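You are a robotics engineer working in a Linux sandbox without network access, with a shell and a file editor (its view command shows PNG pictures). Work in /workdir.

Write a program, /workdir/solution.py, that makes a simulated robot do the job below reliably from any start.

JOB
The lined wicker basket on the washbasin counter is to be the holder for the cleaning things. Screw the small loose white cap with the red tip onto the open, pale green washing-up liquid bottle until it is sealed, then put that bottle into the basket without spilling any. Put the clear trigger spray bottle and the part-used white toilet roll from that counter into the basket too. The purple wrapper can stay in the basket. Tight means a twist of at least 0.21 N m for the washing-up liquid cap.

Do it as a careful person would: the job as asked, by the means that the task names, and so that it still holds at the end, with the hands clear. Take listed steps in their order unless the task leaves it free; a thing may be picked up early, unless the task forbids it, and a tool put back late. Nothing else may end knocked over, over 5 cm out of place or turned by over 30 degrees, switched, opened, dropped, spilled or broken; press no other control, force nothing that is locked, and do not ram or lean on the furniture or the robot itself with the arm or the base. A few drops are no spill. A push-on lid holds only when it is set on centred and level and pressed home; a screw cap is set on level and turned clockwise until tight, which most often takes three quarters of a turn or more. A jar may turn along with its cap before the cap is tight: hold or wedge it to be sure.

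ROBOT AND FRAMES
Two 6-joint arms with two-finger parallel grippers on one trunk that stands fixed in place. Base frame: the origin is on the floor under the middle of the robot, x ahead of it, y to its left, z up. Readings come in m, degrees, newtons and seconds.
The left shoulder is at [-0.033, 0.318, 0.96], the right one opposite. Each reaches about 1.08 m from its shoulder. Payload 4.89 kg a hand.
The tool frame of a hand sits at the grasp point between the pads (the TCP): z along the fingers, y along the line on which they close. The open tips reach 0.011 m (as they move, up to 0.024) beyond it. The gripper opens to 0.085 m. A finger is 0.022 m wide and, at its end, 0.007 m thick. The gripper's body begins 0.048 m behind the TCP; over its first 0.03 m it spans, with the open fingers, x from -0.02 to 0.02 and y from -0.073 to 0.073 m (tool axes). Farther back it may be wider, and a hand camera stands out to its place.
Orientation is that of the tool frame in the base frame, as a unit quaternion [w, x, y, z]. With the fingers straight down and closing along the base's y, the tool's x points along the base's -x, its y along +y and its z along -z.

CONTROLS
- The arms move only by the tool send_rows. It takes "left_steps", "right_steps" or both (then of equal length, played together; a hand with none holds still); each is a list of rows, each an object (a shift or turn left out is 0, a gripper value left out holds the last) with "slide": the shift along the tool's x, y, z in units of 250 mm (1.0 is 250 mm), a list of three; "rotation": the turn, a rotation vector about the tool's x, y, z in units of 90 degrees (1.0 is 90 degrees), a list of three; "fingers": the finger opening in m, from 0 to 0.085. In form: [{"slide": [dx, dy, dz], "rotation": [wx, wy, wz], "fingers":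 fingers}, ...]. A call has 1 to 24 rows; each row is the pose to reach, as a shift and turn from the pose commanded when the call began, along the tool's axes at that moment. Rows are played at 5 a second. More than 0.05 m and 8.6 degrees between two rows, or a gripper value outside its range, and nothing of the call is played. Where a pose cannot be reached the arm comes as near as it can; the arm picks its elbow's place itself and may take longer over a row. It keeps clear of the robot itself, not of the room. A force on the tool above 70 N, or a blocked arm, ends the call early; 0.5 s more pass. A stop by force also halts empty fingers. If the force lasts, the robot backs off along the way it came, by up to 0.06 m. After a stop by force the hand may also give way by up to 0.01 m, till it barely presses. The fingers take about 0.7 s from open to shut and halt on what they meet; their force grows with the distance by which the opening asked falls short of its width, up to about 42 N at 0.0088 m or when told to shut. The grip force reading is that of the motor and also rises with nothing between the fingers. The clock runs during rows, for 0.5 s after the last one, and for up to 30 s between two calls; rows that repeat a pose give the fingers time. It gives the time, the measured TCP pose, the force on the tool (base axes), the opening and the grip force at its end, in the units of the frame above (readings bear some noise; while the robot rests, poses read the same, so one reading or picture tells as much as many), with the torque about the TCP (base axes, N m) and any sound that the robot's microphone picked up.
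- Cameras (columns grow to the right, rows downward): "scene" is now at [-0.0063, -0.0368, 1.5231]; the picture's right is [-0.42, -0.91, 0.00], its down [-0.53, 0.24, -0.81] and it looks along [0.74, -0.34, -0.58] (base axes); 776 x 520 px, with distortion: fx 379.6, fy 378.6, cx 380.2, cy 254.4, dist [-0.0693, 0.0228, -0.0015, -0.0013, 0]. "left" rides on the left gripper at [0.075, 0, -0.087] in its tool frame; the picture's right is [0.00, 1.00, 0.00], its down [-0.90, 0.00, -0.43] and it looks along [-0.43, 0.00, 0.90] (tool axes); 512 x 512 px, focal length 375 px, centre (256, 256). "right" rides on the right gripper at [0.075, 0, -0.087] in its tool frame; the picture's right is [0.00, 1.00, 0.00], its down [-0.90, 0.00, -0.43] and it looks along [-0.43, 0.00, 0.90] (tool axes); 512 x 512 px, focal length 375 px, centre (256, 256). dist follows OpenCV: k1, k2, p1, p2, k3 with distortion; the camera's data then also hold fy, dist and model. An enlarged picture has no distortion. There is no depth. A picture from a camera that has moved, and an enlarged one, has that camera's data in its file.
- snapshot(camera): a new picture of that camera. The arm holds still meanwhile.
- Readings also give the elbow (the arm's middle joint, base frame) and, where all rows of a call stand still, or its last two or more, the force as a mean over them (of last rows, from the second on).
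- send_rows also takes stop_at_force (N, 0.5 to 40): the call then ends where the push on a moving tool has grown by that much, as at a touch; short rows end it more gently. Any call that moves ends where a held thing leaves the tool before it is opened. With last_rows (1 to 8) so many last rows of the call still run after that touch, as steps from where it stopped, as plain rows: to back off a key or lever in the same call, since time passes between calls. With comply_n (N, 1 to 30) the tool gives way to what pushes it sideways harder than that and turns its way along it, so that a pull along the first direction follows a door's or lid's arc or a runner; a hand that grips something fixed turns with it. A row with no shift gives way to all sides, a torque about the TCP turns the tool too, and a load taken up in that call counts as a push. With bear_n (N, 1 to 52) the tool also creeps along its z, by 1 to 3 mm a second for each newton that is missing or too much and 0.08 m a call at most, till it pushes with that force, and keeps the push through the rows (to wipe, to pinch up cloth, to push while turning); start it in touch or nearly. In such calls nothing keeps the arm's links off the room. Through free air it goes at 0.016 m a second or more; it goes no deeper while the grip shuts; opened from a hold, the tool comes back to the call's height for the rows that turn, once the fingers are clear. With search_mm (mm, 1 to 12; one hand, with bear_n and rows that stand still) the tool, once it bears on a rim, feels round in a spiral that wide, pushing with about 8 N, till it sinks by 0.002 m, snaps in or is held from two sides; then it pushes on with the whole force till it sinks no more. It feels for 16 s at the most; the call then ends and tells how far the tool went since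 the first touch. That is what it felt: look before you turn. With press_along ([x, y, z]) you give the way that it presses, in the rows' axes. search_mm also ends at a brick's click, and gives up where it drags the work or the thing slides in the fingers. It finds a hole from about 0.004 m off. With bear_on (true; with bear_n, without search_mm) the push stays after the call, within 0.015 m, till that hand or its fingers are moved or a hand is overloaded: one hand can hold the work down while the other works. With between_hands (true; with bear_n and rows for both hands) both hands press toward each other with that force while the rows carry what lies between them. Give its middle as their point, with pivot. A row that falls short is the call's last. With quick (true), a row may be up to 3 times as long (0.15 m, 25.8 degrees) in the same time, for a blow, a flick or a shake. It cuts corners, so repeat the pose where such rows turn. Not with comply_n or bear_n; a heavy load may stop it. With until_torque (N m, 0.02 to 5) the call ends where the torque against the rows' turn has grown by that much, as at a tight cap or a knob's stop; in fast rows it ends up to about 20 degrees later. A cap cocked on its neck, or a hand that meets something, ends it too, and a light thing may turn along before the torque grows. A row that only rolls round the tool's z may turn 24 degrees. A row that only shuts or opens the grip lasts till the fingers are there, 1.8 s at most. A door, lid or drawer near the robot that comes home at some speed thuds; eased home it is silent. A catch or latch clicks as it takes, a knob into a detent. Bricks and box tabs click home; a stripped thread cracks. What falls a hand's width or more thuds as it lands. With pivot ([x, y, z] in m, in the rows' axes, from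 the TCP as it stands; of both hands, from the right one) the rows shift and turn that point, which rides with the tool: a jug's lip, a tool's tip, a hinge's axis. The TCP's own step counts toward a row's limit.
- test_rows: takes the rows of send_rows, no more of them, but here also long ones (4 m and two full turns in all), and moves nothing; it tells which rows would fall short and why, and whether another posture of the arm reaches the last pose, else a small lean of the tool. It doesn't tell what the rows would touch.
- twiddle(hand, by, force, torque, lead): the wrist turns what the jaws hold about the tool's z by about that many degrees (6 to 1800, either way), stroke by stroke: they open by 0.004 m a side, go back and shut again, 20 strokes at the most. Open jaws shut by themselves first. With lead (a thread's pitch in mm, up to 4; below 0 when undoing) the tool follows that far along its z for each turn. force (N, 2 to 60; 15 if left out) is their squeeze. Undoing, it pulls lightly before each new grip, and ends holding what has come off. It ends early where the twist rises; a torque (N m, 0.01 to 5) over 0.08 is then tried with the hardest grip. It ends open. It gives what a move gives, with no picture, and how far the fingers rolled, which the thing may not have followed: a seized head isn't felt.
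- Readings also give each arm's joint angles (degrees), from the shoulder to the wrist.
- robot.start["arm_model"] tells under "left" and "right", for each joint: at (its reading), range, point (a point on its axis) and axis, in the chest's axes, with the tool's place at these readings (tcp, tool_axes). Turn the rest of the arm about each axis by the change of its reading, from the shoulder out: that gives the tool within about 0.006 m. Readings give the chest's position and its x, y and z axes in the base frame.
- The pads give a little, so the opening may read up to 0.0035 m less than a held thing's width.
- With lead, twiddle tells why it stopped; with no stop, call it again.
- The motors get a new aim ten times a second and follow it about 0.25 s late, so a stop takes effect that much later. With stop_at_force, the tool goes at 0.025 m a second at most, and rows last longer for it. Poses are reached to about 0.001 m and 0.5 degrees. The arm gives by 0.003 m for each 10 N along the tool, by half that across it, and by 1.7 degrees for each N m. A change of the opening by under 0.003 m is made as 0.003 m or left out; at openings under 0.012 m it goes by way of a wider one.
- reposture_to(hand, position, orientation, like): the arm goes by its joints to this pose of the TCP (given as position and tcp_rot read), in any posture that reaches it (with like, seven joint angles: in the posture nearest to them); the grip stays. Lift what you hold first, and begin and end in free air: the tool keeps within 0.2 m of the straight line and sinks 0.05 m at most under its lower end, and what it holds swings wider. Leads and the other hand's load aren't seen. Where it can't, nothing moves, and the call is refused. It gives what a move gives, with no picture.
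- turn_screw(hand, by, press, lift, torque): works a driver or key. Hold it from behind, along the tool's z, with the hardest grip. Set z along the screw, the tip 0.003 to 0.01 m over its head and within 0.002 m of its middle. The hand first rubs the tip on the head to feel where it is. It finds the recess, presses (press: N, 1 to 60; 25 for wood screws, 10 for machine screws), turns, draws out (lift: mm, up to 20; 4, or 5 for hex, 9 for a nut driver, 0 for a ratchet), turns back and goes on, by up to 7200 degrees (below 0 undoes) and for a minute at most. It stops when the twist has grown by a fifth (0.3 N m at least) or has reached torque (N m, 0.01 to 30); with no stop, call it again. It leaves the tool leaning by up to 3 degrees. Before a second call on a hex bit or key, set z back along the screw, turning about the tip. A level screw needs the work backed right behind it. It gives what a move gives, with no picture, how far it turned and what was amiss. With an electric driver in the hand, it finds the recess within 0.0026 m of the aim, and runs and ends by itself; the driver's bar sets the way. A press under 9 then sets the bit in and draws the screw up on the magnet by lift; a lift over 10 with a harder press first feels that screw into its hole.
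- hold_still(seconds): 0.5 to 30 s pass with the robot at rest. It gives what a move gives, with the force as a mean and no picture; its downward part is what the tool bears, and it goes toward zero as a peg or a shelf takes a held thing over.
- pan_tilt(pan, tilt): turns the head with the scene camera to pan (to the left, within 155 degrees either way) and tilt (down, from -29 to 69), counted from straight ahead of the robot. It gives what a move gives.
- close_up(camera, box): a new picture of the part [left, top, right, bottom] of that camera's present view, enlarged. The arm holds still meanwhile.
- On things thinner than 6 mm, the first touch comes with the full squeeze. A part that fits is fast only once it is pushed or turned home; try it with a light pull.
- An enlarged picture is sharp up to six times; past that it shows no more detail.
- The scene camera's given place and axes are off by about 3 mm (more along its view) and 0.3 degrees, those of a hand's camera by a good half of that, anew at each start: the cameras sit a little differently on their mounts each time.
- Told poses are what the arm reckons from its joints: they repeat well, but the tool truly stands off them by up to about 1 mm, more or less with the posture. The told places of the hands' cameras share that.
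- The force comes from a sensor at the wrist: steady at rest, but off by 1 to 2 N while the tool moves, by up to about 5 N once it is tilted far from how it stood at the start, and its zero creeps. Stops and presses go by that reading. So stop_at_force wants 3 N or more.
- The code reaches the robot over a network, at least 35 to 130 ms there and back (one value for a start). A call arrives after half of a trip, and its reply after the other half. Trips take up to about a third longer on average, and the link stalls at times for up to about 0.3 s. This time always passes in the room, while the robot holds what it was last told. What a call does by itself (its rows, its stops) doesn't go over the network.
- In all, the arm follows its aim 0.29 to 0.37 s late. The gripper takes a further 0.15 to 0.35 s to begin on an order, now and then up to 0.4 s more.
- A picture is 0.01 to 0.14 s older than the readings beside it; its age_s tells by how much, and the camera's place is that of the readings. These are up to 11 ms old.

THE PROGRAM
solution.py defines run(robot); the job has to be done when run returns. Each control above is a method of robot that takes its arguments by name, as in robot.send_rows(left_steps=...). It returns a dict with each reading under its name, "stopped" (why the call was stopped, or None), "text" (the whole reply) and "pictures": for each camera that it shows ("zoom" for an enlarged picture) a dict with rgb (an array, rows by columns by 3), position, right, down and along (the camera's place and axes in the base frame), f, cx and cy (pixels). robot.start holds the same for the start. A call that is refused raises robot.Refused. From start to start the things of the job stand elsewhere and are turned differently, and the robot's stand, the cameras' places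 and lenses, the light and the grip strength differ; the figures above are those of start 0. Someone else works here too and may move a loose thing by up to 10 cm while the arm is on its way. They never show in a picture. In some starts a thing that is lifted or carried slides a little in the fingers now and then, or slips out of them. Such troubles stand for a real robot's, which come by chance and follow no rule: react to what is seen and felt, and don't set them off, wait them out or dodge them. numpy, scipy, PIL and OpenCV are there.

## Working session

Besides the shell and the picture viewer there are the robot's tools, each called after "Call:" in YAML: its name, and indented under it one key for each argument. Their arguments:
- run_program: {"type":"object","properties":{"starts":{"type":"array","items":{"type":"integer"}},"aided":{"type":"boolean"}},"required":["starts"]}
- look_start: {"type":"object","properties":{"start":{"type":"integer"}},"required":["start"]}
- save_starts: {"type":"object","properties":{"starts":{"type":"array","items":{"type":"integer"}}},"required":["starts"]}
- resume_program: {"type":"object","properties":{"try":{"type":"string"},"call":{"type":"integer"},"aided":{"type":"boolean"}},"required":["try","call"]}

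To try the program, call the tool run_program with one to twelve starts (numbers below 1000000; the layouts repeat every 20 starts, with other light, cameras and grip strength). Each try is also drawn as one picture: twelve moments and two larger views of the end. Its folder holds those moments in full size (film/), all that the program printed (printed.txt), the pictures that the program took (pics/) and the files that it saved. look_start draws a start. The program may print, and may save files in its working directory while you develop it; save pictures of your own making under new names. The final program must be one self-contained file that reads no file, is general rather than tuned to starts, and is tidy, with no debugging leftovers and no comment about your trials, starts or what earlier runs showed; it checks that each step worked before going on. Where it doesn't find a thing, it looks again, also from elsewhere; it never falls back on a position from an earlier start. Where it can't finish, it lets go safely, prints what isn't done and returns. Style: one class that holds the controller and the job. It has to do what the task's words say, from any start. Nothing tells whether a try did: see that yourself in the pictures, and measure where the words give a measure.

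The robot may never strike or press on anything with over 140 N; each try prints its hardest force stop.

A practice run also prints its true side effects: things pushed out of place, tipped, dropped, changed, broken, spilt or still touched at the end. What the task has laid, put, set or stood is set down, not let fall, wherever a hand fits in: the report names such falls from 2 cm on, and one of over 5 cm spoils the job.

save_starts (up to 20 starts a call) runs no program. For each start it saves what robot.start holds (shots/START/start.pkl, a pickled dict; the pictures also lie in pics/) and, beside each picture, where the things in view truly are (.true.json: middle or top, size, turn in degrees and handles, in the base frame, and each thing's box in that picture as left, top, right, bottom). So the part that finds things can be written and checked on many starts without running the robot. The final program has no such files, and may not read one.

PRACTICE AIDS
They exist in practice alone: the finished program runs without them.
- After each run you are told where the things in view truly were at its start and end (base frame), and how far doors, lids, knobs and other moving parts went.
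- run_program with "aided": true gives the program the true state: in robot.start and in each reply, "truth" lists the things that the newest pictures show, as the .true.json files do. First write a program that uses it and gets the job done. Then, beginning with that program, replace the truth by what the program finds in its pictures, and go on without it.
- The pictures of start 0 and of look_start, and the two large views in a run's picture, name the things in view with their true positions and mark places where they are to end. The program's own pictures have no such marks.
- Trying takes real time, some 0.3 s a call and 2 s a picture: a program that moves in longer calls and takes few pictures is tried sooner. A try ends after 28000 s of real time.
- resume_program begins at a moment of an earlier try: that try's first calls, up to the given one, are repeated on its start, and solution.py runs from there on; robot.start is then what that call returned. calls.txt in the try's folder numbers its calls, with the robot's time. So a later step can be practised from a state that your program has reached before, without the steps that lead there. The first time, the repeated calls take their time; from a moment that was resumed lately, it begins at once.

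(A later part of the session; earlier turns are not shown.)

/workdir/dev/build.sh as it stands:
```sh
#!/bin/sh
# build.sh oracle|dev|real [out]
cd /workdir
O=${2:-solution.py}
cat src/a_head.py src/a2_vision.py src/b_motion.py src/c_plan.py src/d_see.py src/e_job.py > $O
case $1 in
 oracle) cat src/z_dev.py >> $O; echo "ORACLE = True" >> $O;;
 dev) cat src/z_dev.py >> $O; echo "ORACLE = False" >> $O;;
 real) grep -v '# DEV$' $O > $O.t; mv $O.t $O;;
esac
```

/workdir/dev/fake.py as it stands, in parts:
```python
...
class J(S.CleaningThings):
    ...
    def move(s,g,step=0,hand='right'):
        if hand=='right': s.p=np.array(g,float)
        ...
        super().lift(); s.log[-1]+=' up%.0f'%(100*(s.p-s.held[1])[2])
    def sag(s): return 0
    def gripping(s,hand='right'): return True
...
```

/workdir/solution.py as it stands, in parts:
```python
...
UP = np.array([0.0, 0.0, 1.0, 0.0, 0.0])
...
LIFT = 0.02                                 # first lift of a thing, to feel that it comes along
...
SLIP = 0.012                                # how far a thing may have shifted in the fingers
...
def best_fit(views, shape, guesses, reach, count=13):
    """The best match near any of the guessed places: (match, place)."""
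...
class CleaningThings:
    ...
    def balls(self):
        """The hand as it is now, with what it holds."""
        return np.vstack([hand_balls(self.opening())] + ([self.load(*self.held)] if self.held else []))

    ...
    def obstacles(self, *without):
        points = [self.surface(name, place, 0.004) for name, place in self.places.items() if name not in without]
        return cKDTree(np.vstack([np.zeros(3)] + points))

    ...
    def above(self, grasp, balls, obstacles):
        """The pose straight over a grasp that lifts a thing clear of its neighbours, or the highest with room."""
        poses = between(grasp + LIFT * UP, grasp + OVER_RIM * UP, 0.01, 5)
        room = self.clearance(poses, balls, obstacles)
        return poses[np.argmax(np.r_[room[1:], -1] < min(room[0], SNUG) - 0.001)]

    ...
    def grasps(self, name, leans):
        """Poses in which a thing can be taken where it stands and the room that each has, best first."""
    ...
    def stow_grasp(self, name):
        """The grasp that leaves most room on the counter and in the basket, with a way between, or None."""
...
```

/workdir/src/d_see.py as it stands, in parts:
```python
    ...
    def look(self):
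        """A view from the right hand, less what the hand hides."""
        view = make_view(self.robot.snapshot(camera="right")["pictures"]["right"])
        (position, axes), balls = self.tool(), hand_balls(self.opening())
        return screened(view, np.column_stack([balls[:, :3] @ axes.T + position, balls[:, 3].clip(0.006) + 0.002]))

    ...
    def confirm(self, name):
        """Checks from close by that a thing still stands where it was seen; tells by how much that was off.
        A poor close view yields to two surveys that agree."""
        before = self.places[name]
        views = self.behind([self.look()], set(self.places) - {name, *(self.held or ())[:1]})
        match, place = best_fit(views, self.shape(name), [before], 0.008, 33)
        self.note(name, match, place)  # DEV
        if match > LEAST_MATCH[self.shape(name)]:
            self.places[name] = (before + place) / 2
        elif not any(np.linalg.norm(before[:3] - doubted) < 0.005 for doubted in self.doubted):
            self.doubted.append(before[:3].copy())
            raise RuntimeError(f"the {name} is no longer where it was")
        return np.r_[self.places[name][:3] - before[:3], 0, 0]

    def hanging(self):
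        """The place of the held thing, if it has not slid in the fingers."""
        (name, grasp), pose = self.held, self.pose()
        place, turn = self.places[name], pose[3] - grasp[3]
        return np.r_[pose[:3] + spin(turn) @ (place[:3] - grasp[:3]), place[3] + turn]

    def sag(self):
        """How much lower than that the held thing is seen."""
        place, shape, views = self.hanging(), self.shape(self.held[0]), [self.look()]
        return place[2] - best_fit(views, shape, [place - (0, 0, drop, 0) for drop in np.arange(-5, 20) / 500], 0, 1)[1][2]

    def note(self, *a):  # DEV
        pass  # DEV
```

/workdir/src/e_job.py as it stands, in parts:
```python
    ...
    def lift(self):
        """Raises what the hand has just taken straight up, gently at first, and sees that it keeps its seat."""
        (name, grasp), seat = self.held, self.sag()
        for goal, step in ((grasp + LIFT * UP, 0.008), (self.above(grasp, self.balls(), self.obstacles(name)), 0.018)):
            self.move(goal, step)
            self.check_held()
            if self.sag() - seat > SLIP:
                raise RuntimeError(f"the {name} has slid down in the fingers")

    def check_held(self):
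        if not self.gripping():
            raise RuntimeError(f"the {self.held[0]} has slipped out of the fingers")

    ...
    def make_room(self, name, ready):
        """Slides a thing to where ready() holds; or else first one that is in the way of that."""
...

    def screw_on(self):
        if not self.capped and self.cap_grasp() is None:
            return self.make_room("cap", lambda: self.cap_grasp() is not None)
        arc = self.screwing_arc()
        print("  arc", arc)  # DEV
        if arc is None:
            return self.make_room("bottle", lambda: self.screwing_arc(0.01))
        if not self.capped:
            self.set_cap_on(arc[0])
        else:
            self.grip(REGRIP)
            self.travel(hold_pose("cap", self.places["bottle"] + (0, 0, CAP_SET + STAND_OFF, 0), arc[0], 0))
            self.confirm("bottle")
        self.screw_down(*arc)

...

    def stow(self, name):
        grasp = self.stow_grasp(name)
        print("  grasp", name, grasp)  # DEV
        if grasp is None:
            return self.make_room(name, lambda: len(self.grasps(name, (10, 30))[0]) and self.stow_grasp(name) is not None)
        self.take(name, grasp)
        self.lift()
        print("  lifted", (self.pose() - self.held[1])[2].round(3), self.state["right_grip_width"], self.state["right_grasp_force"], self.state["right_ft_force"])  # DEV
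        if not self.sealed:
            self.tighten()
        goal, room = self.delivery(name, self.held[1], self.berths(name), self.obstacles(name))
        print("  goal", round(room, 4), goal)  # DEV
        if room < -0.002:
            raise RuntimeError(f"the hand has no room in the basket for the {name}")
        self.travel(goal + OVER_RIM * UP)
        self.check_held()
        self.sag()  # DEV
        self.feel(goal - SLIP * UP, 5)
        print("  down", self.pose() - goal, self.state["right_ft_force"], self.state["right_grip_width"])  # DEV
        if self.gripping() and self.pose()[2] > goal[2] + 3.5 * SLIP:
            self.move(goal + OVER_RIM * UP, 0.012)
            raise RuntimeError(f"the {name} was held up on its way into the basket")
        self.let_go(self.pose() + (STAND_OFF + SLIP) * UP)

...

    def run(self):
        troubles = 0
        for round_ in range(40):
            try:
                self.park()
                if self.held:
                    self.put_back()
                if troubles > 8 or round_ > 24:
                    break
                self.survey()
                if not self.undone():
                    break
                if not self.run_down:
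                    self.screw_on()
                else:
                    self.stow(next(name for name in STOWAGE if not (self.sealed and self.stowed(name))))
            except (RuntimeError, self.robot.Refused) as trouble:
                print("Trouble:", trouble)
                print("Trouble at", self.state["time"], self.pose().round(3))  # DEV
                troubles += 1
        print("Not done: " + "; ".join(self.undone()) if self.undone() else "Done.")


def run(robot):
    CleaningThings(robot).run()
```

Call:
run_program:
  starts: [4631,369,4400,4526,4463,4610,338,4577]
  aided: true

```text
start 4631: the program ran to its end; ended at 428 s after 223 calls; force stops 0; side effects: none; picture: runs/039_start4631/film.png
truly, at the start (base frame, m): washing-up liquid bottle middle [0.839, -0.349, 0.944], turned -89.0 degrees; lined wicker basket middle [0.729, -0.202, 0.948], turned -179.0 degrees; glass cleaner spray middle [0.818, -0.473, 0.978], turned -163.0 degrees; part-used toilet roll middle [0.697, -0.465, 0.896], turned 68.0 degrees; dark teal towel middle [0.494, 0.342, 1.288], its own corners [[0.611, 0.316, 0.894], [0.387, 0.372, 0.885], [0.362, 0.341, 1.284], [0.593, 0.292, 1.274]], 7% lying open; heater cord middle [0.304, -0.848, 1.34]
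truly, at the end (base frame, m): washing-up liquid bottle middle [0.775, -0.158, 0.956], turned 7.0 degrees; lined wicker basket middle [0.728, -0.202, 0.948], turned -179.0 degrees; glass cleaner spray middle [0.776, -0.238, 0.99], turned -179.0 degrees; part-used toilet roll middle [0.679, -0.166, 0.909], turned 82.0 degrees; hot tap knob middle [0.826, -0.733, 1.096], turned to 0.0 degrees (shut 0.0, open 90.0); red spray trigger middle [0.815, -0.238, 1.08], turned to -0.0 degrees (shut 0.0, open 22.0); dark teal towel middle [0.494, 0.342, 1.288], its own corners [[0.611, 0.316, 0.894], [0.387, 0.372, 0.885], [0.362, 0.341, 1.284], [0.593, 0.292, 1.274]], 7% lying open; washing-up liquid cap middle [0.777, -0.155, 1.059], turned 94.0 degrees; hand soap pump middle [0.803, -0.828, 1.039], slid to -0.0 (shut 0.0, open 0.012)
truly, parts that move: red spray trigger turns from 0 (shut) to 22 (open) degrees: -0 at the start, -0 to -0 on the way, -0 at the end; blue tap lever turns from 0 (shut) to 90 (open) degrees: 0 at the start, 0 to 0 on the way, 0 at the end; hot tap knob turns from 0 (shut) to 90 (open) degrees: 0 at the start, 0 to 0 on the way, 0 at the end; hand soap pump slides from 0 (shut) to 12 (open) mm: -0 at the start, -0 to -0 on the way, -0 at the end
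  taps 2 6 [0.91 1.05] spread [0.02 0.29]
Done.

start 369: the program ran to its end; ended at 503 s after 257 calls; force stops 0; side effects: none; picture: runs/039_start369/film.png
truly, at the start (base frame, m): washing-up liquid bottle middle [0.867, -0.428, 0.944], turned -162.0 degrees; lined wicker basket middle [0.707, -0.226, 0.948], turned -180.0 degrees; glass cleaner spray middle [0.758, -0.443, 0.978], turned -166.0 degrees; part-used toilet roll middle [0.613, -0.401, 0.896], turned 27.0 degrees; dark teal towel middle [0.494, 0.343, 1.288], its own corners [[0.611, 0.316, 0.894], [0.387, 0.372, 0.885], [0.361, 0.341, 1.284], [0.593, 0.292, 1.274]], 7% lying open
truly, at the end (base frame, m): washing-up liquid bottle middle [0.755, -0.182, 0.956], turned -175.0 degrees; lined wicker basket middle [0.707, -0.226, 0.948], turned 180.0 degrees; glass cleaner spray middle [0.761, -0.26, 0.99], turned -180.0 degrees; part-used toilet roll middle [0.652, -0.195, 0.909], turned 29.0 degrees; hot tap knob middle [0.826, -0.733, 1.096], turned to 0.0 degrees (shut 0.0, open 90.0); red spray trigger middle [0.801, -0.259, 1.079], turned to -0.0 degrees (shut 0.0, open 22.0); washing-up liquid cap middle [0.756, -0.179, 1.059], turned -86.0 degrees; dark teal towel middle [0.494, 0.343, 1.288], its own corners [[0.611, 0.316, 0.894], [0.387, 0.372, 0.885], [0.361, 0.341, 1.284], [0.593, 0.292, 1.274]], 7% lying open; purple toilet roll pack middle [0.711, -0.237, 0.867]
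truly, parts that move: red spray trigger turns from 0 (shut) to 22 (open) degrees: -0 at the start, -0 to -0 on the way, -0 at the end; blue tap lever turns from 0 (shut) to 90 (open) degrees: 0 at the start, 0 to 0 on the way, 0 at the end; hot tap knob turns from 0 (shut) to 90 (open) degrees: 0 at the start, 0 to 0 on the way, 0 at the end; hand soap pump slides from 0 (shut) to 12 (open) mm: -0 at the start, -0 to -0 on the way, -0 at the end
  taps 0 4 [0.91 1.  ] spread [0.   0.38]
Done.

start 4400: the program ran to its end; ended at 386 s after 197 calls; force stops 0; side effects: none; picture: runs/039_start4400/film.png
truly, at the start (base frame, m): washing-up liquid bottle middle [0.816, -0.377, 0.944], turned -130.0 degrees; lined wicker basket middle [0.707, -0.226, 0.948], turned 180.0 degrees; glass cleaner spray middle [0.768, -0.481, 0.978], turned 5.0 degrees; part-used toilet roll middle [0.667, -0.372, 0.896], turned -179.0 degrees; heater cord middle [0.304, -0.848, 1.34]; dark teal towel middle [0.494, 0.342, 1.288], its own corners [[0.611, 0.316, 0.894], [0.386, 0.372, 0.886], [0.362, 0.341, 1.283], [0.593, 0.292, 1.274]], 7% lying open; red spray trigger middle [0.729, -0.484, 1.068], turned to -0.0 degrees (shut 0.0, open 22.0); blue tap lever middle [0.849, -0.704, 1.248], turned to 0.0 degrees (shut 0.0, open 90.0)
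truly, at the end (base frame, m): washing-up liquid bottle middle [0.758, -0.19, 0.956], turned -179.0 degrees; lined wicker basket middle [0.707, -0.226, 0.948], turned 180.0 degrees; glass cleaner spray middle [0.743, -0.263, 0.99], turned 8.0 degrees; part-used toilet roll middle [0.655, -0.209, 0.909], turned 130.0 degrees; red spray trigger middle [0.704, -0.27, 1.08], turned to -0.0 degrees (shut 0.0, open 22.0); hot tap knob middle [0.826, -0.733, 1.096], turned to 0.0 degrees (shut 0.0, open 90.0); washing-up liquid cap middle [0.759, -0.189, 1.059], turned -119.0 degrees; dark teal towel middle [0.494, 0.342, 1.288], its own corners [[0.611, 0.316, 0.894], [0.386, 0.372, 0.886], [0.362, 0.341, 1.283], [0.593, 0.292, 1.274]], 7% lying open; hand soap pump middle [0.803, -0.828, 1.039], slid to -0.0 (shut 0.0, open 0.012); purple toilet roll pack middle [0.711, -0.235, 0.868]; hand soap bottle middle [0.808, -0.836, 0.963], turned -149.0 degrees
truly, parts that move: red spray trigger turns from 0 (shut) to 22 (open) degrees: -0 at the start, -0 to -0 on the way, -0 at the end; blue tap lever turns from 0 (shut) to 90 (open) degrees: 0 at the start, 0 to 0 on the way, 0 at the end; hot tap knob turns from 0 (shut) to 90 (open) degrees: 0 at the start, 0 to 0 on the way, 0 at the end; hand soap pump slides from 0 (shut) to 12 (open) mm: -0 at the start, -0 to -0 on the way, -0 at the end
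  taps 1 5 [0.9  1.19] spread [0.03 0.52]
Done.

start 4526: the program ran to its end; ended at 672 s after 352 calls; force stops 0; side effects: none; picture: runs/039_start4526/film.png
truly, at the start (base frame, m): washing-up liquid bottle middle [0.862, -0.453, 0.944], turned 92.0 degrees; lined wicker basket middle [0.722, -0.206, 0.948], turned -13.0 degrees; glass cleaner spray middle [0.758, -0.443, 0.978], turned -166.0 degrees; part-used toilet roll middle [0.624, -0.398, 0.896], turned 116.0 degrees; dark teal towel middle [0.494, 0.343, 1.288], its own corners [[0.611, 0.316, 0.894], [0.387, 0.372, 0.885], [0.362, 0.341, 1.284], [0.593, 0.292, 1.274]], 7% lying open
truly, at the end (base frame, m): washing-up liquid bottle middle [0.775, -0.181, 0.955], turned 165.0 degrees; lined wicker basket middle [0.722, -0.206, 0.948], turned -13.0 degrees; glass cleaner spray middle [0.762, -0.254, 0.99], turned 166.0 degrees; part-used toilet roll middle [0.67, -0.167, 0.908], turned 162.0 degrees; washing-up liquid cap middle [0.775, -0.181, 1.058], turned -10.0 degrees; dark teal towel middle [0.494, 0.343, 1.288], its own corners [[0.611, 0.316, 0.894], [0.387, 0.372, 0.885], [0.362, 0.341, 1.284], [0.593, 0.292, 1.274]], 7% lying open; purple toilet roll pack middle [0.742, -0.197, 0.88]
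truly, parts that move: red spray trigger turns from 0 (shut) to 22 (open) degrees: -0 at the start, -0 to -0 on the way, -0 at the end; blue tap lever turns from 0 (shut) to 90 (open) degrees: 0 at the start, 0 to 0 on the way, 0 at the end; hot tap knob turns from 0 (shut) to 90 (open) degrees: 0 at the start, 0 to 0 on the way, 0 at the end; hand soap pump slides from 0 (shut) to 12 (open) mm: -0 at the start, -0 to -0 on the way, -0 at the end
Trouble: the hand was held up on its way (stopped in row 6 (right hand): the held thing left the tool; the commanded pose is now the measured one)
  taps 3 7 [1.12 1.1 ] spread [0.03 0.67]
Trouble: the bottle has slid down in the fingers
Trouble: the spray has slid down in the fingers
Done.

start 4463: the program ran to its end; ended at 391 s after 204 calls; force stops 0; side effects: none; picture: runs/039_start4463/film.png
truly, at the start (base frame, m): washing-up liquid bottle middle [0.817, -0.377, 0.944], turned -130.0 degrees; lined wicker basket middle [0.76, -0.189, 0.948], turned -5.0 degrees; glass cleaner spray middle [0.753, -0.473, 0.978], turned -8.0 degrees; part-used toilet roll middle [0.653, -0.366, 0.896], turned 124.0 degrees; dark teal towel middle [0.494, 0.343, 1.288], its own corners [[0.611, 0.316, 0.894], [0.387, 0.372, 0.885], [0.361, 0.341, 1.284], [0.593, 0.292, 1.274]], 7% lying open; red spray trigger middle [0.713, -0.467, 1.068], turned to -0.0 degrees (shut 0.0, open 22.0); heater cord middle [0.304, -0.848, 1.34]
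truly, at the end (base frame, m): washing-up liquid bottle middle [0.81, -0.152, 0.955], turned -15.0 degrees; lined wicker basket middle [0.76, -0.189, 0.948], turned -5.0 degrees; glass cleaner spray middle [0.792, -0.229, 0.99], turned 3.0 degrees; part-used toilet roll middle [0.706, -0.157, 0.909], turned -180.0 degrees; red spray trigger middle [0.753, -0.232, 1.08], turned to -0.0 degrees (shut 0.0, open 22.0); washing-up liquid cap middle [0.81, -0.152, 1.058], turned 89.0 degrees; dark teal towel middle [0.494, 0.343, 1.288], its own corners [[0.611, 0.316, 0.894], [0.387, 0.372, 0.885], [0.361, 0.341, 1.284], [0.593, 0.292, 1.274]], 7% lying open; purple toilet roll pack middle [0.775, -0.176, 0.873]
truly, parts that move: red spray trigger turns from 0 (shut) to 22 (open) degrees: -0 at the start, -0 to -0 on the way, -0 at the end; blue tap lever turns from 0 (shut) to 90 (open) degrees: 0 at the start, 0 to 0 on the way, 0 at the end; hot tap knob turns from 0 (shut) to 90 (open) degrees: 0 at the start, 0 to 0 on the way, 0 at the end; hand soap pump slides from 0 (shut) to 12 (open) mm: -0 at the start, -0 to -0 on the way, -0 at the end
  taps 1 5 [0.92 1.14] spread [0.02 0.19]
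OVERRIDE bottle
Done.

start 4610: the program ran to its end; ended at 417 s after 217 calls; force stops 0; side effects: none; picture: runs/039_start4610/film.png
truly, at the start (base frame, m): washing-up liquid bottle middle [0.817, -0.377, 0.944], turned -130.0 degrees; lined wicker basket middle [0.707, -0.226, 0.948], turned -180.0 degrees; glass cleaner spray middle [0.758, -0.443, 0.978], turned -166.0 degrees; part-used toilet roll middle [0.616, -0.381, 0.896], turned -32.0 degrees; dark teal towel middle [0.494, 0.343, 1.288], its own corners [[0.611, 0.316, 0.894], [0.387, 0.372, 0.885], [0.362, 0.341, 1.284], [0.593, 0.292, 1.274]], 7% lying open
truly, at the end (base frame, m): washing-up liquid bottle middle [0.759, -0.188, 0.956], turned -11.0 degrees; lined wicker basket middle [0.707, -0.226, 0.948], turned -180.0 degrees; glass cleaner spray middle [0.758, -0.259, 0.99], turned 180.0 degrees; part-used toilet roll middle [0.657, -0.204, 0.909], turned -35.0 degrees; hot tap knob middle [0.826, -0.733, 1.096], turned to 0.0 degrees (shut 0.0, open 90.0); red spray trigger middle [0.798, -0.258, 1.079], turned to -0.0 degrees (shut 0.0, open 22.0); washing-up liquid cap middle [0.76, -0.187, 1.059], turned -172.0 degrees; dark teal towel middle [0.494, 0.343, 1.288], its own corners [[0.611, 0.316, 0.894], [0.387, 0.372, 0.885], [0.362, 0.341, 1.284], [0.593, 0.292, 1.274]], 7% lying open; hand soap pump middle [0.804, -0.828, 1.039], slid to -0.0 (shut 0.0, open 0.012); purple toilet roll pack middle [0.711, -0.238, 0.867]
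truly, parts that move: red spray trigger turns from 0 (shut) to 22 (open) degrees: -0 at the start, -0 to -0 on the way, -0 at the end; blue tap lever turns from 0 (shut) to 90 (open) degrees: 0 at the start, 0 to 0 on the way, 0 at the end; hot tap knob turns from 0 (shut) to 90 (open) degrees: 0 at the start, 0 to 0 on the way, 0 at the end; hand soap pump slides from 0 (shut) to 12 (open) mm: -0 at the start, -0 to -0 on the way, -0 at the end
  taps 0 4 [0.89 1.  ] spread [0.01 0.05]
Trouble: the roll is no longer where it was
Done.

start 338: the program ran to its end; ended at 403 s after 208 calls; force stops 0; side effects: none; picture: runs/039_start338/film.png
truly, at the start (base frame, m): washing-up liquid bottle middle [0.816, -0.377, 0.944], turned -130.0 degrees; lined wicker basket middle [0.707, -0.226, 0.948], turned 180.0 degrees; glass cleaner spray middle [0.758, -0.443, 0.978], turned -166.0 degrees; part-used toilet roll middle [0.636, -0.404, 0.896], turned 137.0 degrees; dark teal towel middle [0.494, 0.342, 1.288], its own corners [[0.612, 0.316, 0.894], [0.388, 0.371, 0.885], [0.362, 0.341, 1.284], [0.593, 0.292, 1.274]], 7% lying open
truly, at the end (base frame, m): washing-up liquid bottle middle [0.757, -0.186, 0.956], turned -11.0 degrees; lined wicker basket middle [0.707, -0.226, 0.948], turned 180.0 degrees; glass cleaner spray middle [0.757, -0.258, 0.99], turned 180.0 degrees; part-used toilet roll middle [0.653, -0.202, 0.908], turned 130.0 degrees; hot tap knob middle [0.826, -0.733, 1.096], turned to 0.0 degrees (shut 0.0, open 90.0); red spray trigger middle [0.797, -0.257, 1.079], turned to -0.0 degrees (shut 0.0, open 22.0); washing-up liquid cap middle [0.758, -0.184, 1.059], turned -161.0 degrees; dark teal towel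 middle [0.494, 0.342, 1.288], its own corners [[0.612, 0.316, 0.894], [0.388, 0.371, 0.885], [0.362, 0.341, 1.284], [0.593, 0.292, 1.274]], 7% lying open; hand soap pump middle [0.803, -0.828, 1.039], slid to -0.0 (shut 0.0, open 0.012); purple toilet roll pack middle [0.711, -0.238, 0.868]; hand soap bottle middle [0.808, -0.836, 0.963], turned -149.0 degrees
truly, parts that move: red spray trigger turns from 0 (shut) to 22 (open) degrees: -0 at the start, -0 to -0 on the way, -0 at the end; blue tap lever turns from 0 (shut) to 90 (open) degrees: 0 at the start, 0 to 0 on the way, 0 at the end; hot tap knob turns from 0 (shut) to 90 (open) degrees: 0 at the start, 0 to 0 on the way, 0 at the end; hand soap pump slides from 0 (shut) to 12 (open) mm: -0 at the start, -0 to -0 on the way, -0 at the end
  taps 2 6 [0.9  0.81] spread [0.02 0.43]
Done.

start 4577: the program ran to its end; ended at 387 s after 201 calls; force stops 0; side effects: none; picture: runs/039_start4577/film.png
truly, at the start (base frame, m): washing-up liquid bottle middle [0.816, -0.377, 0.944], turned -130.0 degrees; lined wicker basket middle [0.711, -0.2, 0.948], turned -89.0 degrees; glass cleaner spray middle [0.758, -0.443, 0.978], turned -166.0 degrees; part-used toilet roll middle [0.623, -0.399, 0.896], turned -17.0 degrees; dark teal towel middle [0.494, 0.342, 1.288], its own corners [[0.611, 0.316, 0.894], [0.387, 0.371, 0.885], [0.362, 0.341, 1.284], [0.593, 0.292, 1.274]], 7% lying open
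truly, at the end (base frame, m): washing-up liquid bottle middle [0.751, -0.244, 0.955], turned -88.0 degrees; lined wicker basket middle [0.711, -0.2, 0.948], turned -89.0 degrees; glass cleaner spray middle [0.674, -0.233, 0.99], turned -81.0 degrees; part-used toilet roll middle [0.741, -0.143, 0.908], turned -41.0 degrees; hot tap knob middle [0.826, -0.733, 1.096], turned to 0.0 degrees (shut 0.0, open 90.0); washing-up liquid cap middle [0.752, -0.244, 1.058], turned -62.0 degrees; red spray trigger middle [0.667, -0.194, 1.08], turned to -0.0 degrees (shut 0.0, open 22.0); purple toilet roll pack middle [0.722, -0.214, 0.878]
truly, parts that move: red spray trigger turns from 0 (shut) to 22 (open) degrees: -0 at the start, -0 to -0 on the way, -0 at the end; hot tap knob turns from 0 (shut) to 90 (open) degrees: 0 at the start, 0 to 0 on the way, 0 at the end; hand soap pump slides from 0 (shut) to 12 (open) mm: -0 at the start, -0 to -0 on the way, -0 at the end
  taps 0 4 [0.89 1.  ] spread [0.02 0.29]
OVERRIDE spray [  -0.0016   -0.0007    0.     -361.    ]
Done.
```

```bash
cd /workdir && for d in runs/039_*; do echo $(basename $d); grep -h "^   sag" $d/full.txt | awk '{if($2!=p)printf "\n  %s:",$2; p=$2; printf " %.0f/%s", $3*1000, ($4=="None"?"-":sprintf("%.0f",$4*1000))}'; echo; done; grep -n -B8 -A12 "Trouble:" runs/039_start4526/full.txt | cut -c1-190; grep -B3 OVERRIDE runs/039_start4463/full.txt runs/039_start4577/full.txt | cut -c1-200
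```

```text
039_start338

  cap: -2/0 -2/0 -2/-1
  bottle: -2/0 -2/0 2/0 0/1
  spray: -2/0 -2/-0 0/4 0/2
  roll: 4/0 4/0 -8/0 -6/1
039_start369

  cap: 2/0 2/-0 2/0
  bottle: 6/0 6/0 0/-0 6/-1
  spray: 0/0 0/0 4/7 4/7
  roll: 0/0 0/0 0/1 0/2
039_start4400

  cap: 2/0 2/-0 0/-0
  bottle: 4/0 4/0 0/-0 4/1
  spray: -10/0 -10/1 -10/-0 -10/-0
  roll: 16/0 4/0 8/3 12/3
039_start4463

  cap: -2/0 -2/-0 -2/0
  bottle: 2/0 2/1 2/0 2/1
  spray: 2/0 2/0 6/5 4/5
  roll: 6/0 8/1 4/1 2/0
039_start4526

  cap: 0/0 2/-0 0/0
  bottle: 2/0 26/21 2/0 0/-1 4/-0 4/0
  spray: 0/0 10/12 12/12 0/0 0/0 0/0 0/-0
  roll: 6/0 2/1 4/0 2/0
039_start4577

  cap: 0/0 0/-1 0/-0
  bottle: -2/0 4/-0 -2/-1 0/-2
  spray: 0/0 2/0 0/0 2/1
  roll: 4/0 0/-0 -4/0 4/9
039_start4610

  cap: -2/0 0/-0 0/0
  bottle: 0/0 0/-0 0/1 2/0
  spray: 0/0 0/0 0/0 -2/1
  roll: -2/0 -2/1 -2/0 0/0
039_start4631

  cap: -2/0 -2/0 -2/-0
  bottle: 0/0 0/-0 0/0 2/1
  spray: -2/0 0/0 0/-0 -2/0
  roll: 8/0 -2/0 -2/0 12/2
42-     . send_rows 89.6 [  0.8429  -0.4421   1.101  -29.6581  20.1403] [0.0, 0.0, 0.2] [0.03, 0.04, 0.01] 0.0349 0.1 
43-   confirm:bottle bottle m0.30 [ 0.862 -0.453] err -0.2 -0.5 y-2
44-     . send_rows 90.9 [  0.8436  -0.4429   1.0953 -30.1059  19.6444] [0.4, 0.1, 0.7] [0.03, 0.12, 0.0] 0.0349 0.1 
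45-     . send_rows 93.4 [  0.8562  -0.4508   1.0541 -30.1719  19.9799] [-1.2, 0.1, 1.3] [0.05, -0.07, 0.05] 0.0349 0.0 
46-     . send_rows 94.7 [  0.8562  -0.4507   1.0542 -30.0629  19.9849] [-0.9, 0.5, 1.2] [0.0, -0.05, 0.03] 0.0181 28.1 
47-  took bottle 94.7 0.0181 28.1 [-0.9, 0.5, 1.2]
48-     . send_rows 96.0 [  0.8563  -0.4509   1.0643 -30.1577  19.8415] [-0.5, 0.9, -2.2] [-0.09, -0.03, -0.04] 0.0181 27.8 
49-     . send_rows 97.6 [  0.853   -0.411    1.0651 -30.0915  20.5361] [-0.5, -0.1, 0.5] [0.05, -0.02, 0.01] 0.008 0.0 stopped in row 6 (right hand): the held thing left the tool; the comma
50:Trouble: the hand was held up on its way (stopped in row 6 (right hand): the held thing left the tool; the commanded pose is now the measured one)
51-Trouble at 97.6 [  0.853  -0.411   1.065 -30.092  20.536]
52-     . send_rows 98.9 [  0.853   -0.4105   1.0655 -30.2061  20.4215] [-0.6, 0.3, 1.0] [0.01, 0.0, -0.01] 0.0379 0.0 
53-     . send_rows 101.4 [  0.8339  -0.4007   1.1227 -30.1758  20.5439] [-0.5, -0.2, 0.2] [0.07, 0.0, 0.01] 0.0379 0.0 
54-     . send_rows 102.9 [  0.8339  -0.4008   1.1223 -30.1758  20.5439] [-0.7, -0.5, 0.3] [0.11, -0.02, 0.02] 0.0 23.6 
55-     . send_rows 104.4 [  0.8339  -0.4008   1.1223 -30.1758  20.5439] [-0.9, -0.1, 0.4] [0.06, -0.05, 0.02] 0.0379 0.1 
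56-     . send_rows 108.3 [ 0.5323 -0.2406  1.3287 -0.0449 22.5976] [-0.6, -1.1, 0.3] [0.2, -0.03, 0.06] 0.0379 0.0 
57-     . send_rows 111.1 [ 0.6847 -0.3998  1.2806  0.3564  6.5384] [0.1, 0.2, 0.4] [-0.02, 0.05, -0.01] 0.0379 0.1 
58-     . send_rows 113.8 [  0.605   -0.2908   1.1796 -22.2827  38.5268] [-2.1, 0.1, 1.2] [0.06, -0.08, 0.08] 0.0379 0.0 
59-     . send_rows 115.8 [ 0.5544 -0.4109  1.138   0.1722 42.4534] [-2.8, -0.5, 0.9] [0.08, -0.15, 0.06] 0.0379 0.0 
60-     . send_rows 118.0 [ 0.5923 -0.5084  1.1562 27.2245 42.3836] [-3.9, -1.4, 1.5] [0.11, -0.27, -0.02] 0.0379 0.1 
61-     . send_rows 120.7 [ 0.6795 -0.4996  1.2101 54.7444 30.2344] [-1.4, -1.9, 1.1] [0.2, -0.16, 0.01] 0.0379 0.0 
62-   survey14 basket m0.41 [ 0.722 -0.206] err -0.1 -0.4 y-0
--
194-   confirm:bottle bottle m0.58 [ 0.823 -0.374] err 1.3 -1.0 y-2
195-     . send_rows 329.8 [  0.796   -0.3589   1.0908 -29.8731  30.1022] [-1.1, -0.1, 0.5] [0.05, -0.05, 0.03] 0.0396 0.1 
196-     . send_rows 332.3 [  0.8147  -0.3691   1.0511 -30.457   29.9982] [-1.0, -0.4, 0.6] [0.1, -0.04, 0.06] 0.0396 0.0 
197-     . send_rows 333.6 [  0.8147  -0.3691   1.0511 -30.457   29.9982] [-1.1, -0.1, 0.8] [0.11, -0.07, 0.08] 0.0248 28.4 
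198-  took bottle 333.6 0.0248 28.4 [-1.1, -0.1, 0.8]
199-   sag bottle 0.002 0.0
200-     . send_rows 335.3 [  0.8147  -0.3694   1.0718 -30.4491  30.1051] [-1.1, -0.2, 0.9] [0.04, -0.12, 0.0] 0.0188 28.6 
201-   sag bottle 0.026 0.0207
202:Trouble: the bottle has slid down in the fingers
203-Trouble at 335.3 [  0.815  -0.369   1.072 -30.449  30.105]
204-     . send_rows 336.6 [  0.8147  -0.3696   1.0718 -30.4491  30.1051] [-1.5, -0.3, 1.0] [0.09, -0.18, 0.05] 0.0188 28.5 stopped in row 3 (right hand): the force on the tool changed by as
205-     . send_rows 337.9 [  0.8146  -0.3692   1.0716 -30.3219  30.2077] [-1.4, 0.4, 0.8] [0.01, -0.07, 0.02] 0.0384 0.1 
206-     . send_rows 340.4 [  0.7875  -0.3542   1.1253 -30.4204  30.0762] [-1.3, 0.2, 0.6] [0.03, -0.06, 0.01] 0.0384 0.1 
207-     . send_rows 341.9 [  0.7878  -0.3542   1.126  -30.4204  30.0762] [-0.9, -0.3, 0.8] [0.09, 0.0, 0.02] 0.0 21.1 
208-     . send_rows 343.4 [  0.7878  -0.3542   1.126  -30.4204  30.0762] [-0.8, 0.1, 1.0] [0.05, 0.03, 0.0] 0.0379 0.2 
209-     . send_rows 346.9 [ 0.5334 -0.2395  1.3283 -0.1567 22.2606] [-0.7, -1.2, 0.6] [0.19, -0.03, 0.05] 0.0379 0.0 
210-     . send_rows 349.8 [ 0.6853 -0.3993  1.2812  0.3566  6.6528] [-0.2, -0.4, 0.3] [0.08, 0.0, 0.01] 0.0379 0.0 
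211-     . send_rows 352.4 [  0.6047  -0.2919   1.1792 -22.1309  38.4397] [-2.1, 0.2, 0.7] [0.04, -0.12, 0.05] 0.0379 0.0 
212-     . send_rows 354.5 [ 0.5535 -0.4099  1.137  -0.0416 42.5604] [-2.6, -0.2, 1.1] [0.05, -0.11, 0.02] 0.0379 0.2 
213-     . send_rows 356.7 [ 0.592  -0.5084  1.1569 27.1745 42.4622] [-2.9, -2.6, 1.3] [0.26, -0.16, 0.13] 0.0379 0.0 
214-     . send_rows 359.2 [ 0.6805 -0.5005  1.2098 54.8781 30.2423] [-1.4, -1.8, 1.2] [0.16, -0.15, 0.0] 0.0379 0.1 
--
287-     . send_rows 478.2 [ 0.7245 -0.4529  1.097  15.2451 29.6524] [-2.0, -2.0, 1.5] [0.25, -0.11, 0.11] 0.05 0.0 
288-     . send_rows 480.3 [ 0.725  -0.453   1.0959 15.2451 29.6524] [-2.2, -1.7, 1.5] [0.22, -0.14, 0.08] 0.026 29.1 
289-  took spray 480.3 0.026 29.1 [-2.2, -1.7, 1.5]
290-   sag spray 0.0 0.0
291-     . send_rows 482.0 [ 0.7253 -0.453   1.1158 15.2587 29.9634] [-1.9, -1.1, -0.5] [0.12, -0.05, 0.03] 0.026 29.0 
292-   sag spray 0.01 0.0119
293-     . send_rows 485.4 [ 0.7241 -0.4522  1.3212 15.2587 29.9634] [-1.6, -1.7, -2.0] [0.21, -0.12, 0.07] 0.026 28.6 
294-   sag spray 0.012 0.0123
295:Trouble: the spray has slid down in the fingers
296-Trouble at 485.4 [ 0.724 -0.452  1.321 15.259 29.963]
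297-     . send_rows 491.1 [ 0.7244 -0.453   1.2735 15.3881 29.5528] [-1.8, -1.2, -1.1] [0.16, -0.1, 0.07] 0.026 28.8 
298-     . send_rows 496.6 [ 0.7244 -0.4516  1.2258 15.2439 29.9341] [-2.3, -1.0, -0.7] [0.11, -0.12, 0.04] 0.026 28.5 
299-     . send_rows 502.1 [ 0.7244 -0.4524  1.1777 15.2439 29.9341] [-1.5, -1.8, -0.9] [0.22, -0.04, 0.1] 0.026 28.3 
300-     . send_rows 507.6 [ 0.7238 -0.4517  1.1299 15.2439 29.9341] [-2.7, -1.8, -0.8] [0.22, -0.19, 0.08] 0.026 28.6 
301-     . send_rows 510.2 [ 0.7247 -0.4526  1.1145 15.3015 30.1496] [-2.6, -1.6, -0.7] [0.21, -0.12, 0.08] 0.026 29.4 stopped in row 10 (right hand): the force on the tool changed by as mu
302-     . send_rows 511.5 [ 0.7238 -0.4522  1.1148 15.3015 30.1496] [-1.6, -1.4, 1.6] [0.18, -0.05, 0.08] 0.0384 0.0 
303-     . send_rows 514.0 [ 0.695  -0.4617  1.1683 15.2973 30.2592] [-1.5, -1.7, 1.2] [0.23, -0.06, 0.09] 0.0384 0.0 
304-     . send_rows 515.5 [ 0.695  -0.4617  1.1683 15.2973 30.2592] [-1.4, -1.6, 1.0] [0.22, -0.07, 0.08] 0.0 23.3 
305-     . send_rows 517.0 [ 0.695  -0.4617  1.1683 15.2973 30.2592] [-1.5, -1.6, 1.0] [0.22, -0.08, 0.08] 0.0379 0.0 
306-     . send_rows 520.3 [ 0.5334 -0.2401  1.3294  0.0664 22.2608] [-0.8, -1.3, 0.3] [0.21, -0.07, 0.06] 0.0379 0.2 
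307-     . send_rows 523.2 [ 0.6839 -0.4009  1.282  -0.      6.6521] [0.1, -0.5, 1.0] [0.08, 0.05, 0.0] 0.0379 0.0 
runs/039_start4463/full.txt-   survey33 roll m0.79 [ 0.652 -0.366] err -0.5 0.0 y-0
runs/039_start4463/full.txt-   survey33 bottle m0.29 [ 0.81  -0.153] err 0.0 -1.5 y26
runs/039_start4463/full.txt-   survey33 spray m0.38 [ 0.792 -0.231] err -0.0 -1.7 y0
runs/039_start4463/full.txt:OVERRIDE bottle
--
runs/039_start4577/full.txt-     . send_rows 262.5 [ 0.68   -0.5009  1.2101 54.5989 29.802 ] [-0.7, 0.7, -0.6] [-0.06, -0.15, -0.05] 0.0499 0.1 
runs/039_start4577/full.txt-     . send_rows 265.2 [ 0.7099 -0.455   1.1265 15.3816 50.1854] [-1.7, 0.9, 0.8] [-0.14, -0.1, -0.08] 0.0499 0.1 
runs/039_start4577/full.txt-   confirm:spray spray m0.14 [ 0.767 -0.44 ] err 8.6 3.2 y1
runs/039_start4577/full.txt:OVERRIDE spray [  -0.0016   -0.0007    0.     -361.    ]
```

```bash
cd /workdir && python - <<'EOF'
def sub(path, old, new):
    s=open(path).read()
    assert s.count(old)==1,(path,old,s.count(old))
    open(path,'w').write(s.replace(old,new))
sub('src/e_job.py','''        (name, grasp), seat = self.held, self.sag()
        for goal, step in ((grasp + LIFT * UP, 0.008), (self.above(grasp, self.balls(), self.obstacles(name)), 0.018)):
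            self.move(goal, step)
            self.check_held()
            if self.sag() - seat > SLIP:
''','''        (name, grasp), seat = self.held, self.sag()
        top = self.above(grasp, self.balls(), self.obstacles(name))
        for goal, step, allowed in ((grasp + LIFT * UP, 0.008, SLIP), (top, 0.018, 1.5 * SLIP)):
            self.move(goal, step)
            self.check_held()
            if self.sag() - seat > allowed:
''')
sub('src/e_job.py','''        self.sag()  # DEV
''','')
sub('src/d_see.py','''        """How much lower than that the held thing is seen."""
        place, shape, views = self.hanging(), self.shape(self.held[0]), [self.look()]
        return place[2] - best_fit(views, shape, [place - (0, 0, drop, 0) for drop in np.arange(-5, 20) / 500], 0, 1)[1][2]
''','''        """How much lower the held thing is seen than it should hang."""
        place = self.hanging()
        guesses = [place - (0, 0, drop, 0) for drop in np.arange(-0.01, 0.04, 0.002)]
        return place[2] - best_fit([self.look()], self.shape(self.held[0]), guesses, 0, 1)[1][2]
''')
sub('src/d_see.py','''        return np.r_[self.places[name][:3] - before[:3], 0, 0]

''','''        return np.r_[self.places[name][:3] - before[:3], 0, 0]

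''')
s=open('src/d_see.py').read()
s=s.replace('''

    def note(self, *a):  # DEV
        pass  # DEV
''','\n')
open('src/d_see.py','w').write(s)
sub('dev/fake.py','''    def sag(s)''','''    def note(s,*a): pass
    def sag(s)''')
sub('src/e_job.py','''    def check_held(self):
''','''    def check_held(self):
''')
sub('src/e_job.py','''    def screw_on(self):
''','''    def screw_on(self):
        """Sets the cap on and runs it down, or first makes the room that this needs."""
''')
sub('src/e_job.py','''    def stow(self, name):
''','''    def stow(self, name):
        """Takes a thing and sets it down in its berth; the bottle gets its last twist on the way."""
''')
sub('src/e_job.py','''    def run(self):
''','''    def run(self):
        """Looks, does the next step that is due, and looks again; after a trouble it first frees the hand."""
''')
sub('src/e_job.py','''            return self.make_room(name, lambda: len(self.grasps(name, (10, 30))[0]) and self.stow_grasp(name) is not None)
''','''            return self.make_room(
                name, lambda: len(self.grasps(name, (10, 30))[0]) and self.stow_grasp(name) is not None)
''')
EOF
dev/build.sh real; awk 'length>120{print FILENAME": "FNR": "length}' solution.py; python -m pyflakes solution.py 2>&1 | head; grep -n "DEV\|print(" solution.py; wc -l solution.py; sed -n '/^def arm_balls/,/^MARKS/p' solution.py | tail -12; sed -n '/^def find/,/def __init__/p' solution.py | tail -10; sed -n '/def sag/,/def take/p' solution.py
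```

```text
python3.13: No module named pyflakes
1038:                print("Trouble:", trouble)
1040:        print("Not done: " + "; ".join(self.undone()) if self.undone() else "Done.")
1044 solution.py
                              np.linspace(fore, elbow, 10)]).swapaxes(0, 1) + ARM_BASE
    radii = np.r_[np.full(8, 0.046), np.full(10, 0.054)]
    able = (span < 0.806) & (span > 0.25) & (np.abs(poses[:, 3]) < 180) & (-(link * axes[:, :, 0]).sum(1) > -0.97)
    return centres, radii, able


def ring(radius, height, count=8):
    return [(radius * np.cos(a), radius * np.sin(a), height) for a in np.arange(count) * 2 * np.pi / count]


# Points of each shape that show a certain colour.
MARKS = {
            guesses.append(np.r_[spots[match.argmax()], yaw])
            match[np.linalg.norm(spots - guesses[-1][:3], axis=1) < 0.03] = -1
    place = best_fit(views, shape, guesses, reach)[1]
    for turns, reach in (((-1, -0.5, 0, 0.5, 1), reach / 3), ((-0.25, 0, 0.25), 0.0012)):
        match, place = best_fit(views, shape, [place + (0, 0, 0, step * t) for t in turns], reach, 9)
    return match, place
class CleaningThings:
    """The controller of the hands and the job that they do."""

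    def __init__(self, robot):
    def sag(self):
        """How much lower the held thing is seen than it should hang."""
        place = self.hanging()
        guesses = [place - (0, 0, drop, 0) for drop in np.arange(-0.01, 0.04, 0.002)]
        return place[2] - best_fit([self.look()], self.shape(self.held[0]), guesses, 0, 1)[1][2]

    # ------------------------------------------------------------------ handling

    def take(self, name, grasp):
```

```bash
cd /workdir && printf '\n\n' >> src/a2_vision.py && dev/build.sh real && python - <<'EOF'
import ast,re
s=open('solution.py').read(); t=ast.parse(s)
names=[n.name for n in ast.walk(t) if isinstance(n,ast.FunctionDef)]+[x.id for n in t.body if isinstance(n,ast.Assign) for tg in n.targets for x in ast.walk(tg) if isinstance(x,ast.Name)]
print('unused',[n for n in names if len(re.findall(r'\b'+n+r'\b',s))<2])
L=s.split('\n')
for i,l in enumerate(L):
    if re.match(r'(def |class |@)',l) and not L[i-1].startswith('@') and (L[i-1] or L[i-2]): print('spacing',i,l)
    if l.startswith('    def ') and L[i-1] and not L[i-1].strip().startswith('@'): print('spacing',i,l)
    if not l and i>2 and i+1<len(L) and not L[i-1] and L[i+1].startswith(' '): print('double blank',i)
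EOF
cp solution.py tmp/real_v1.py
```

```text
unused ['__init__', 'CAMERA', 'CAMERA_TILT']
double blank 691
```

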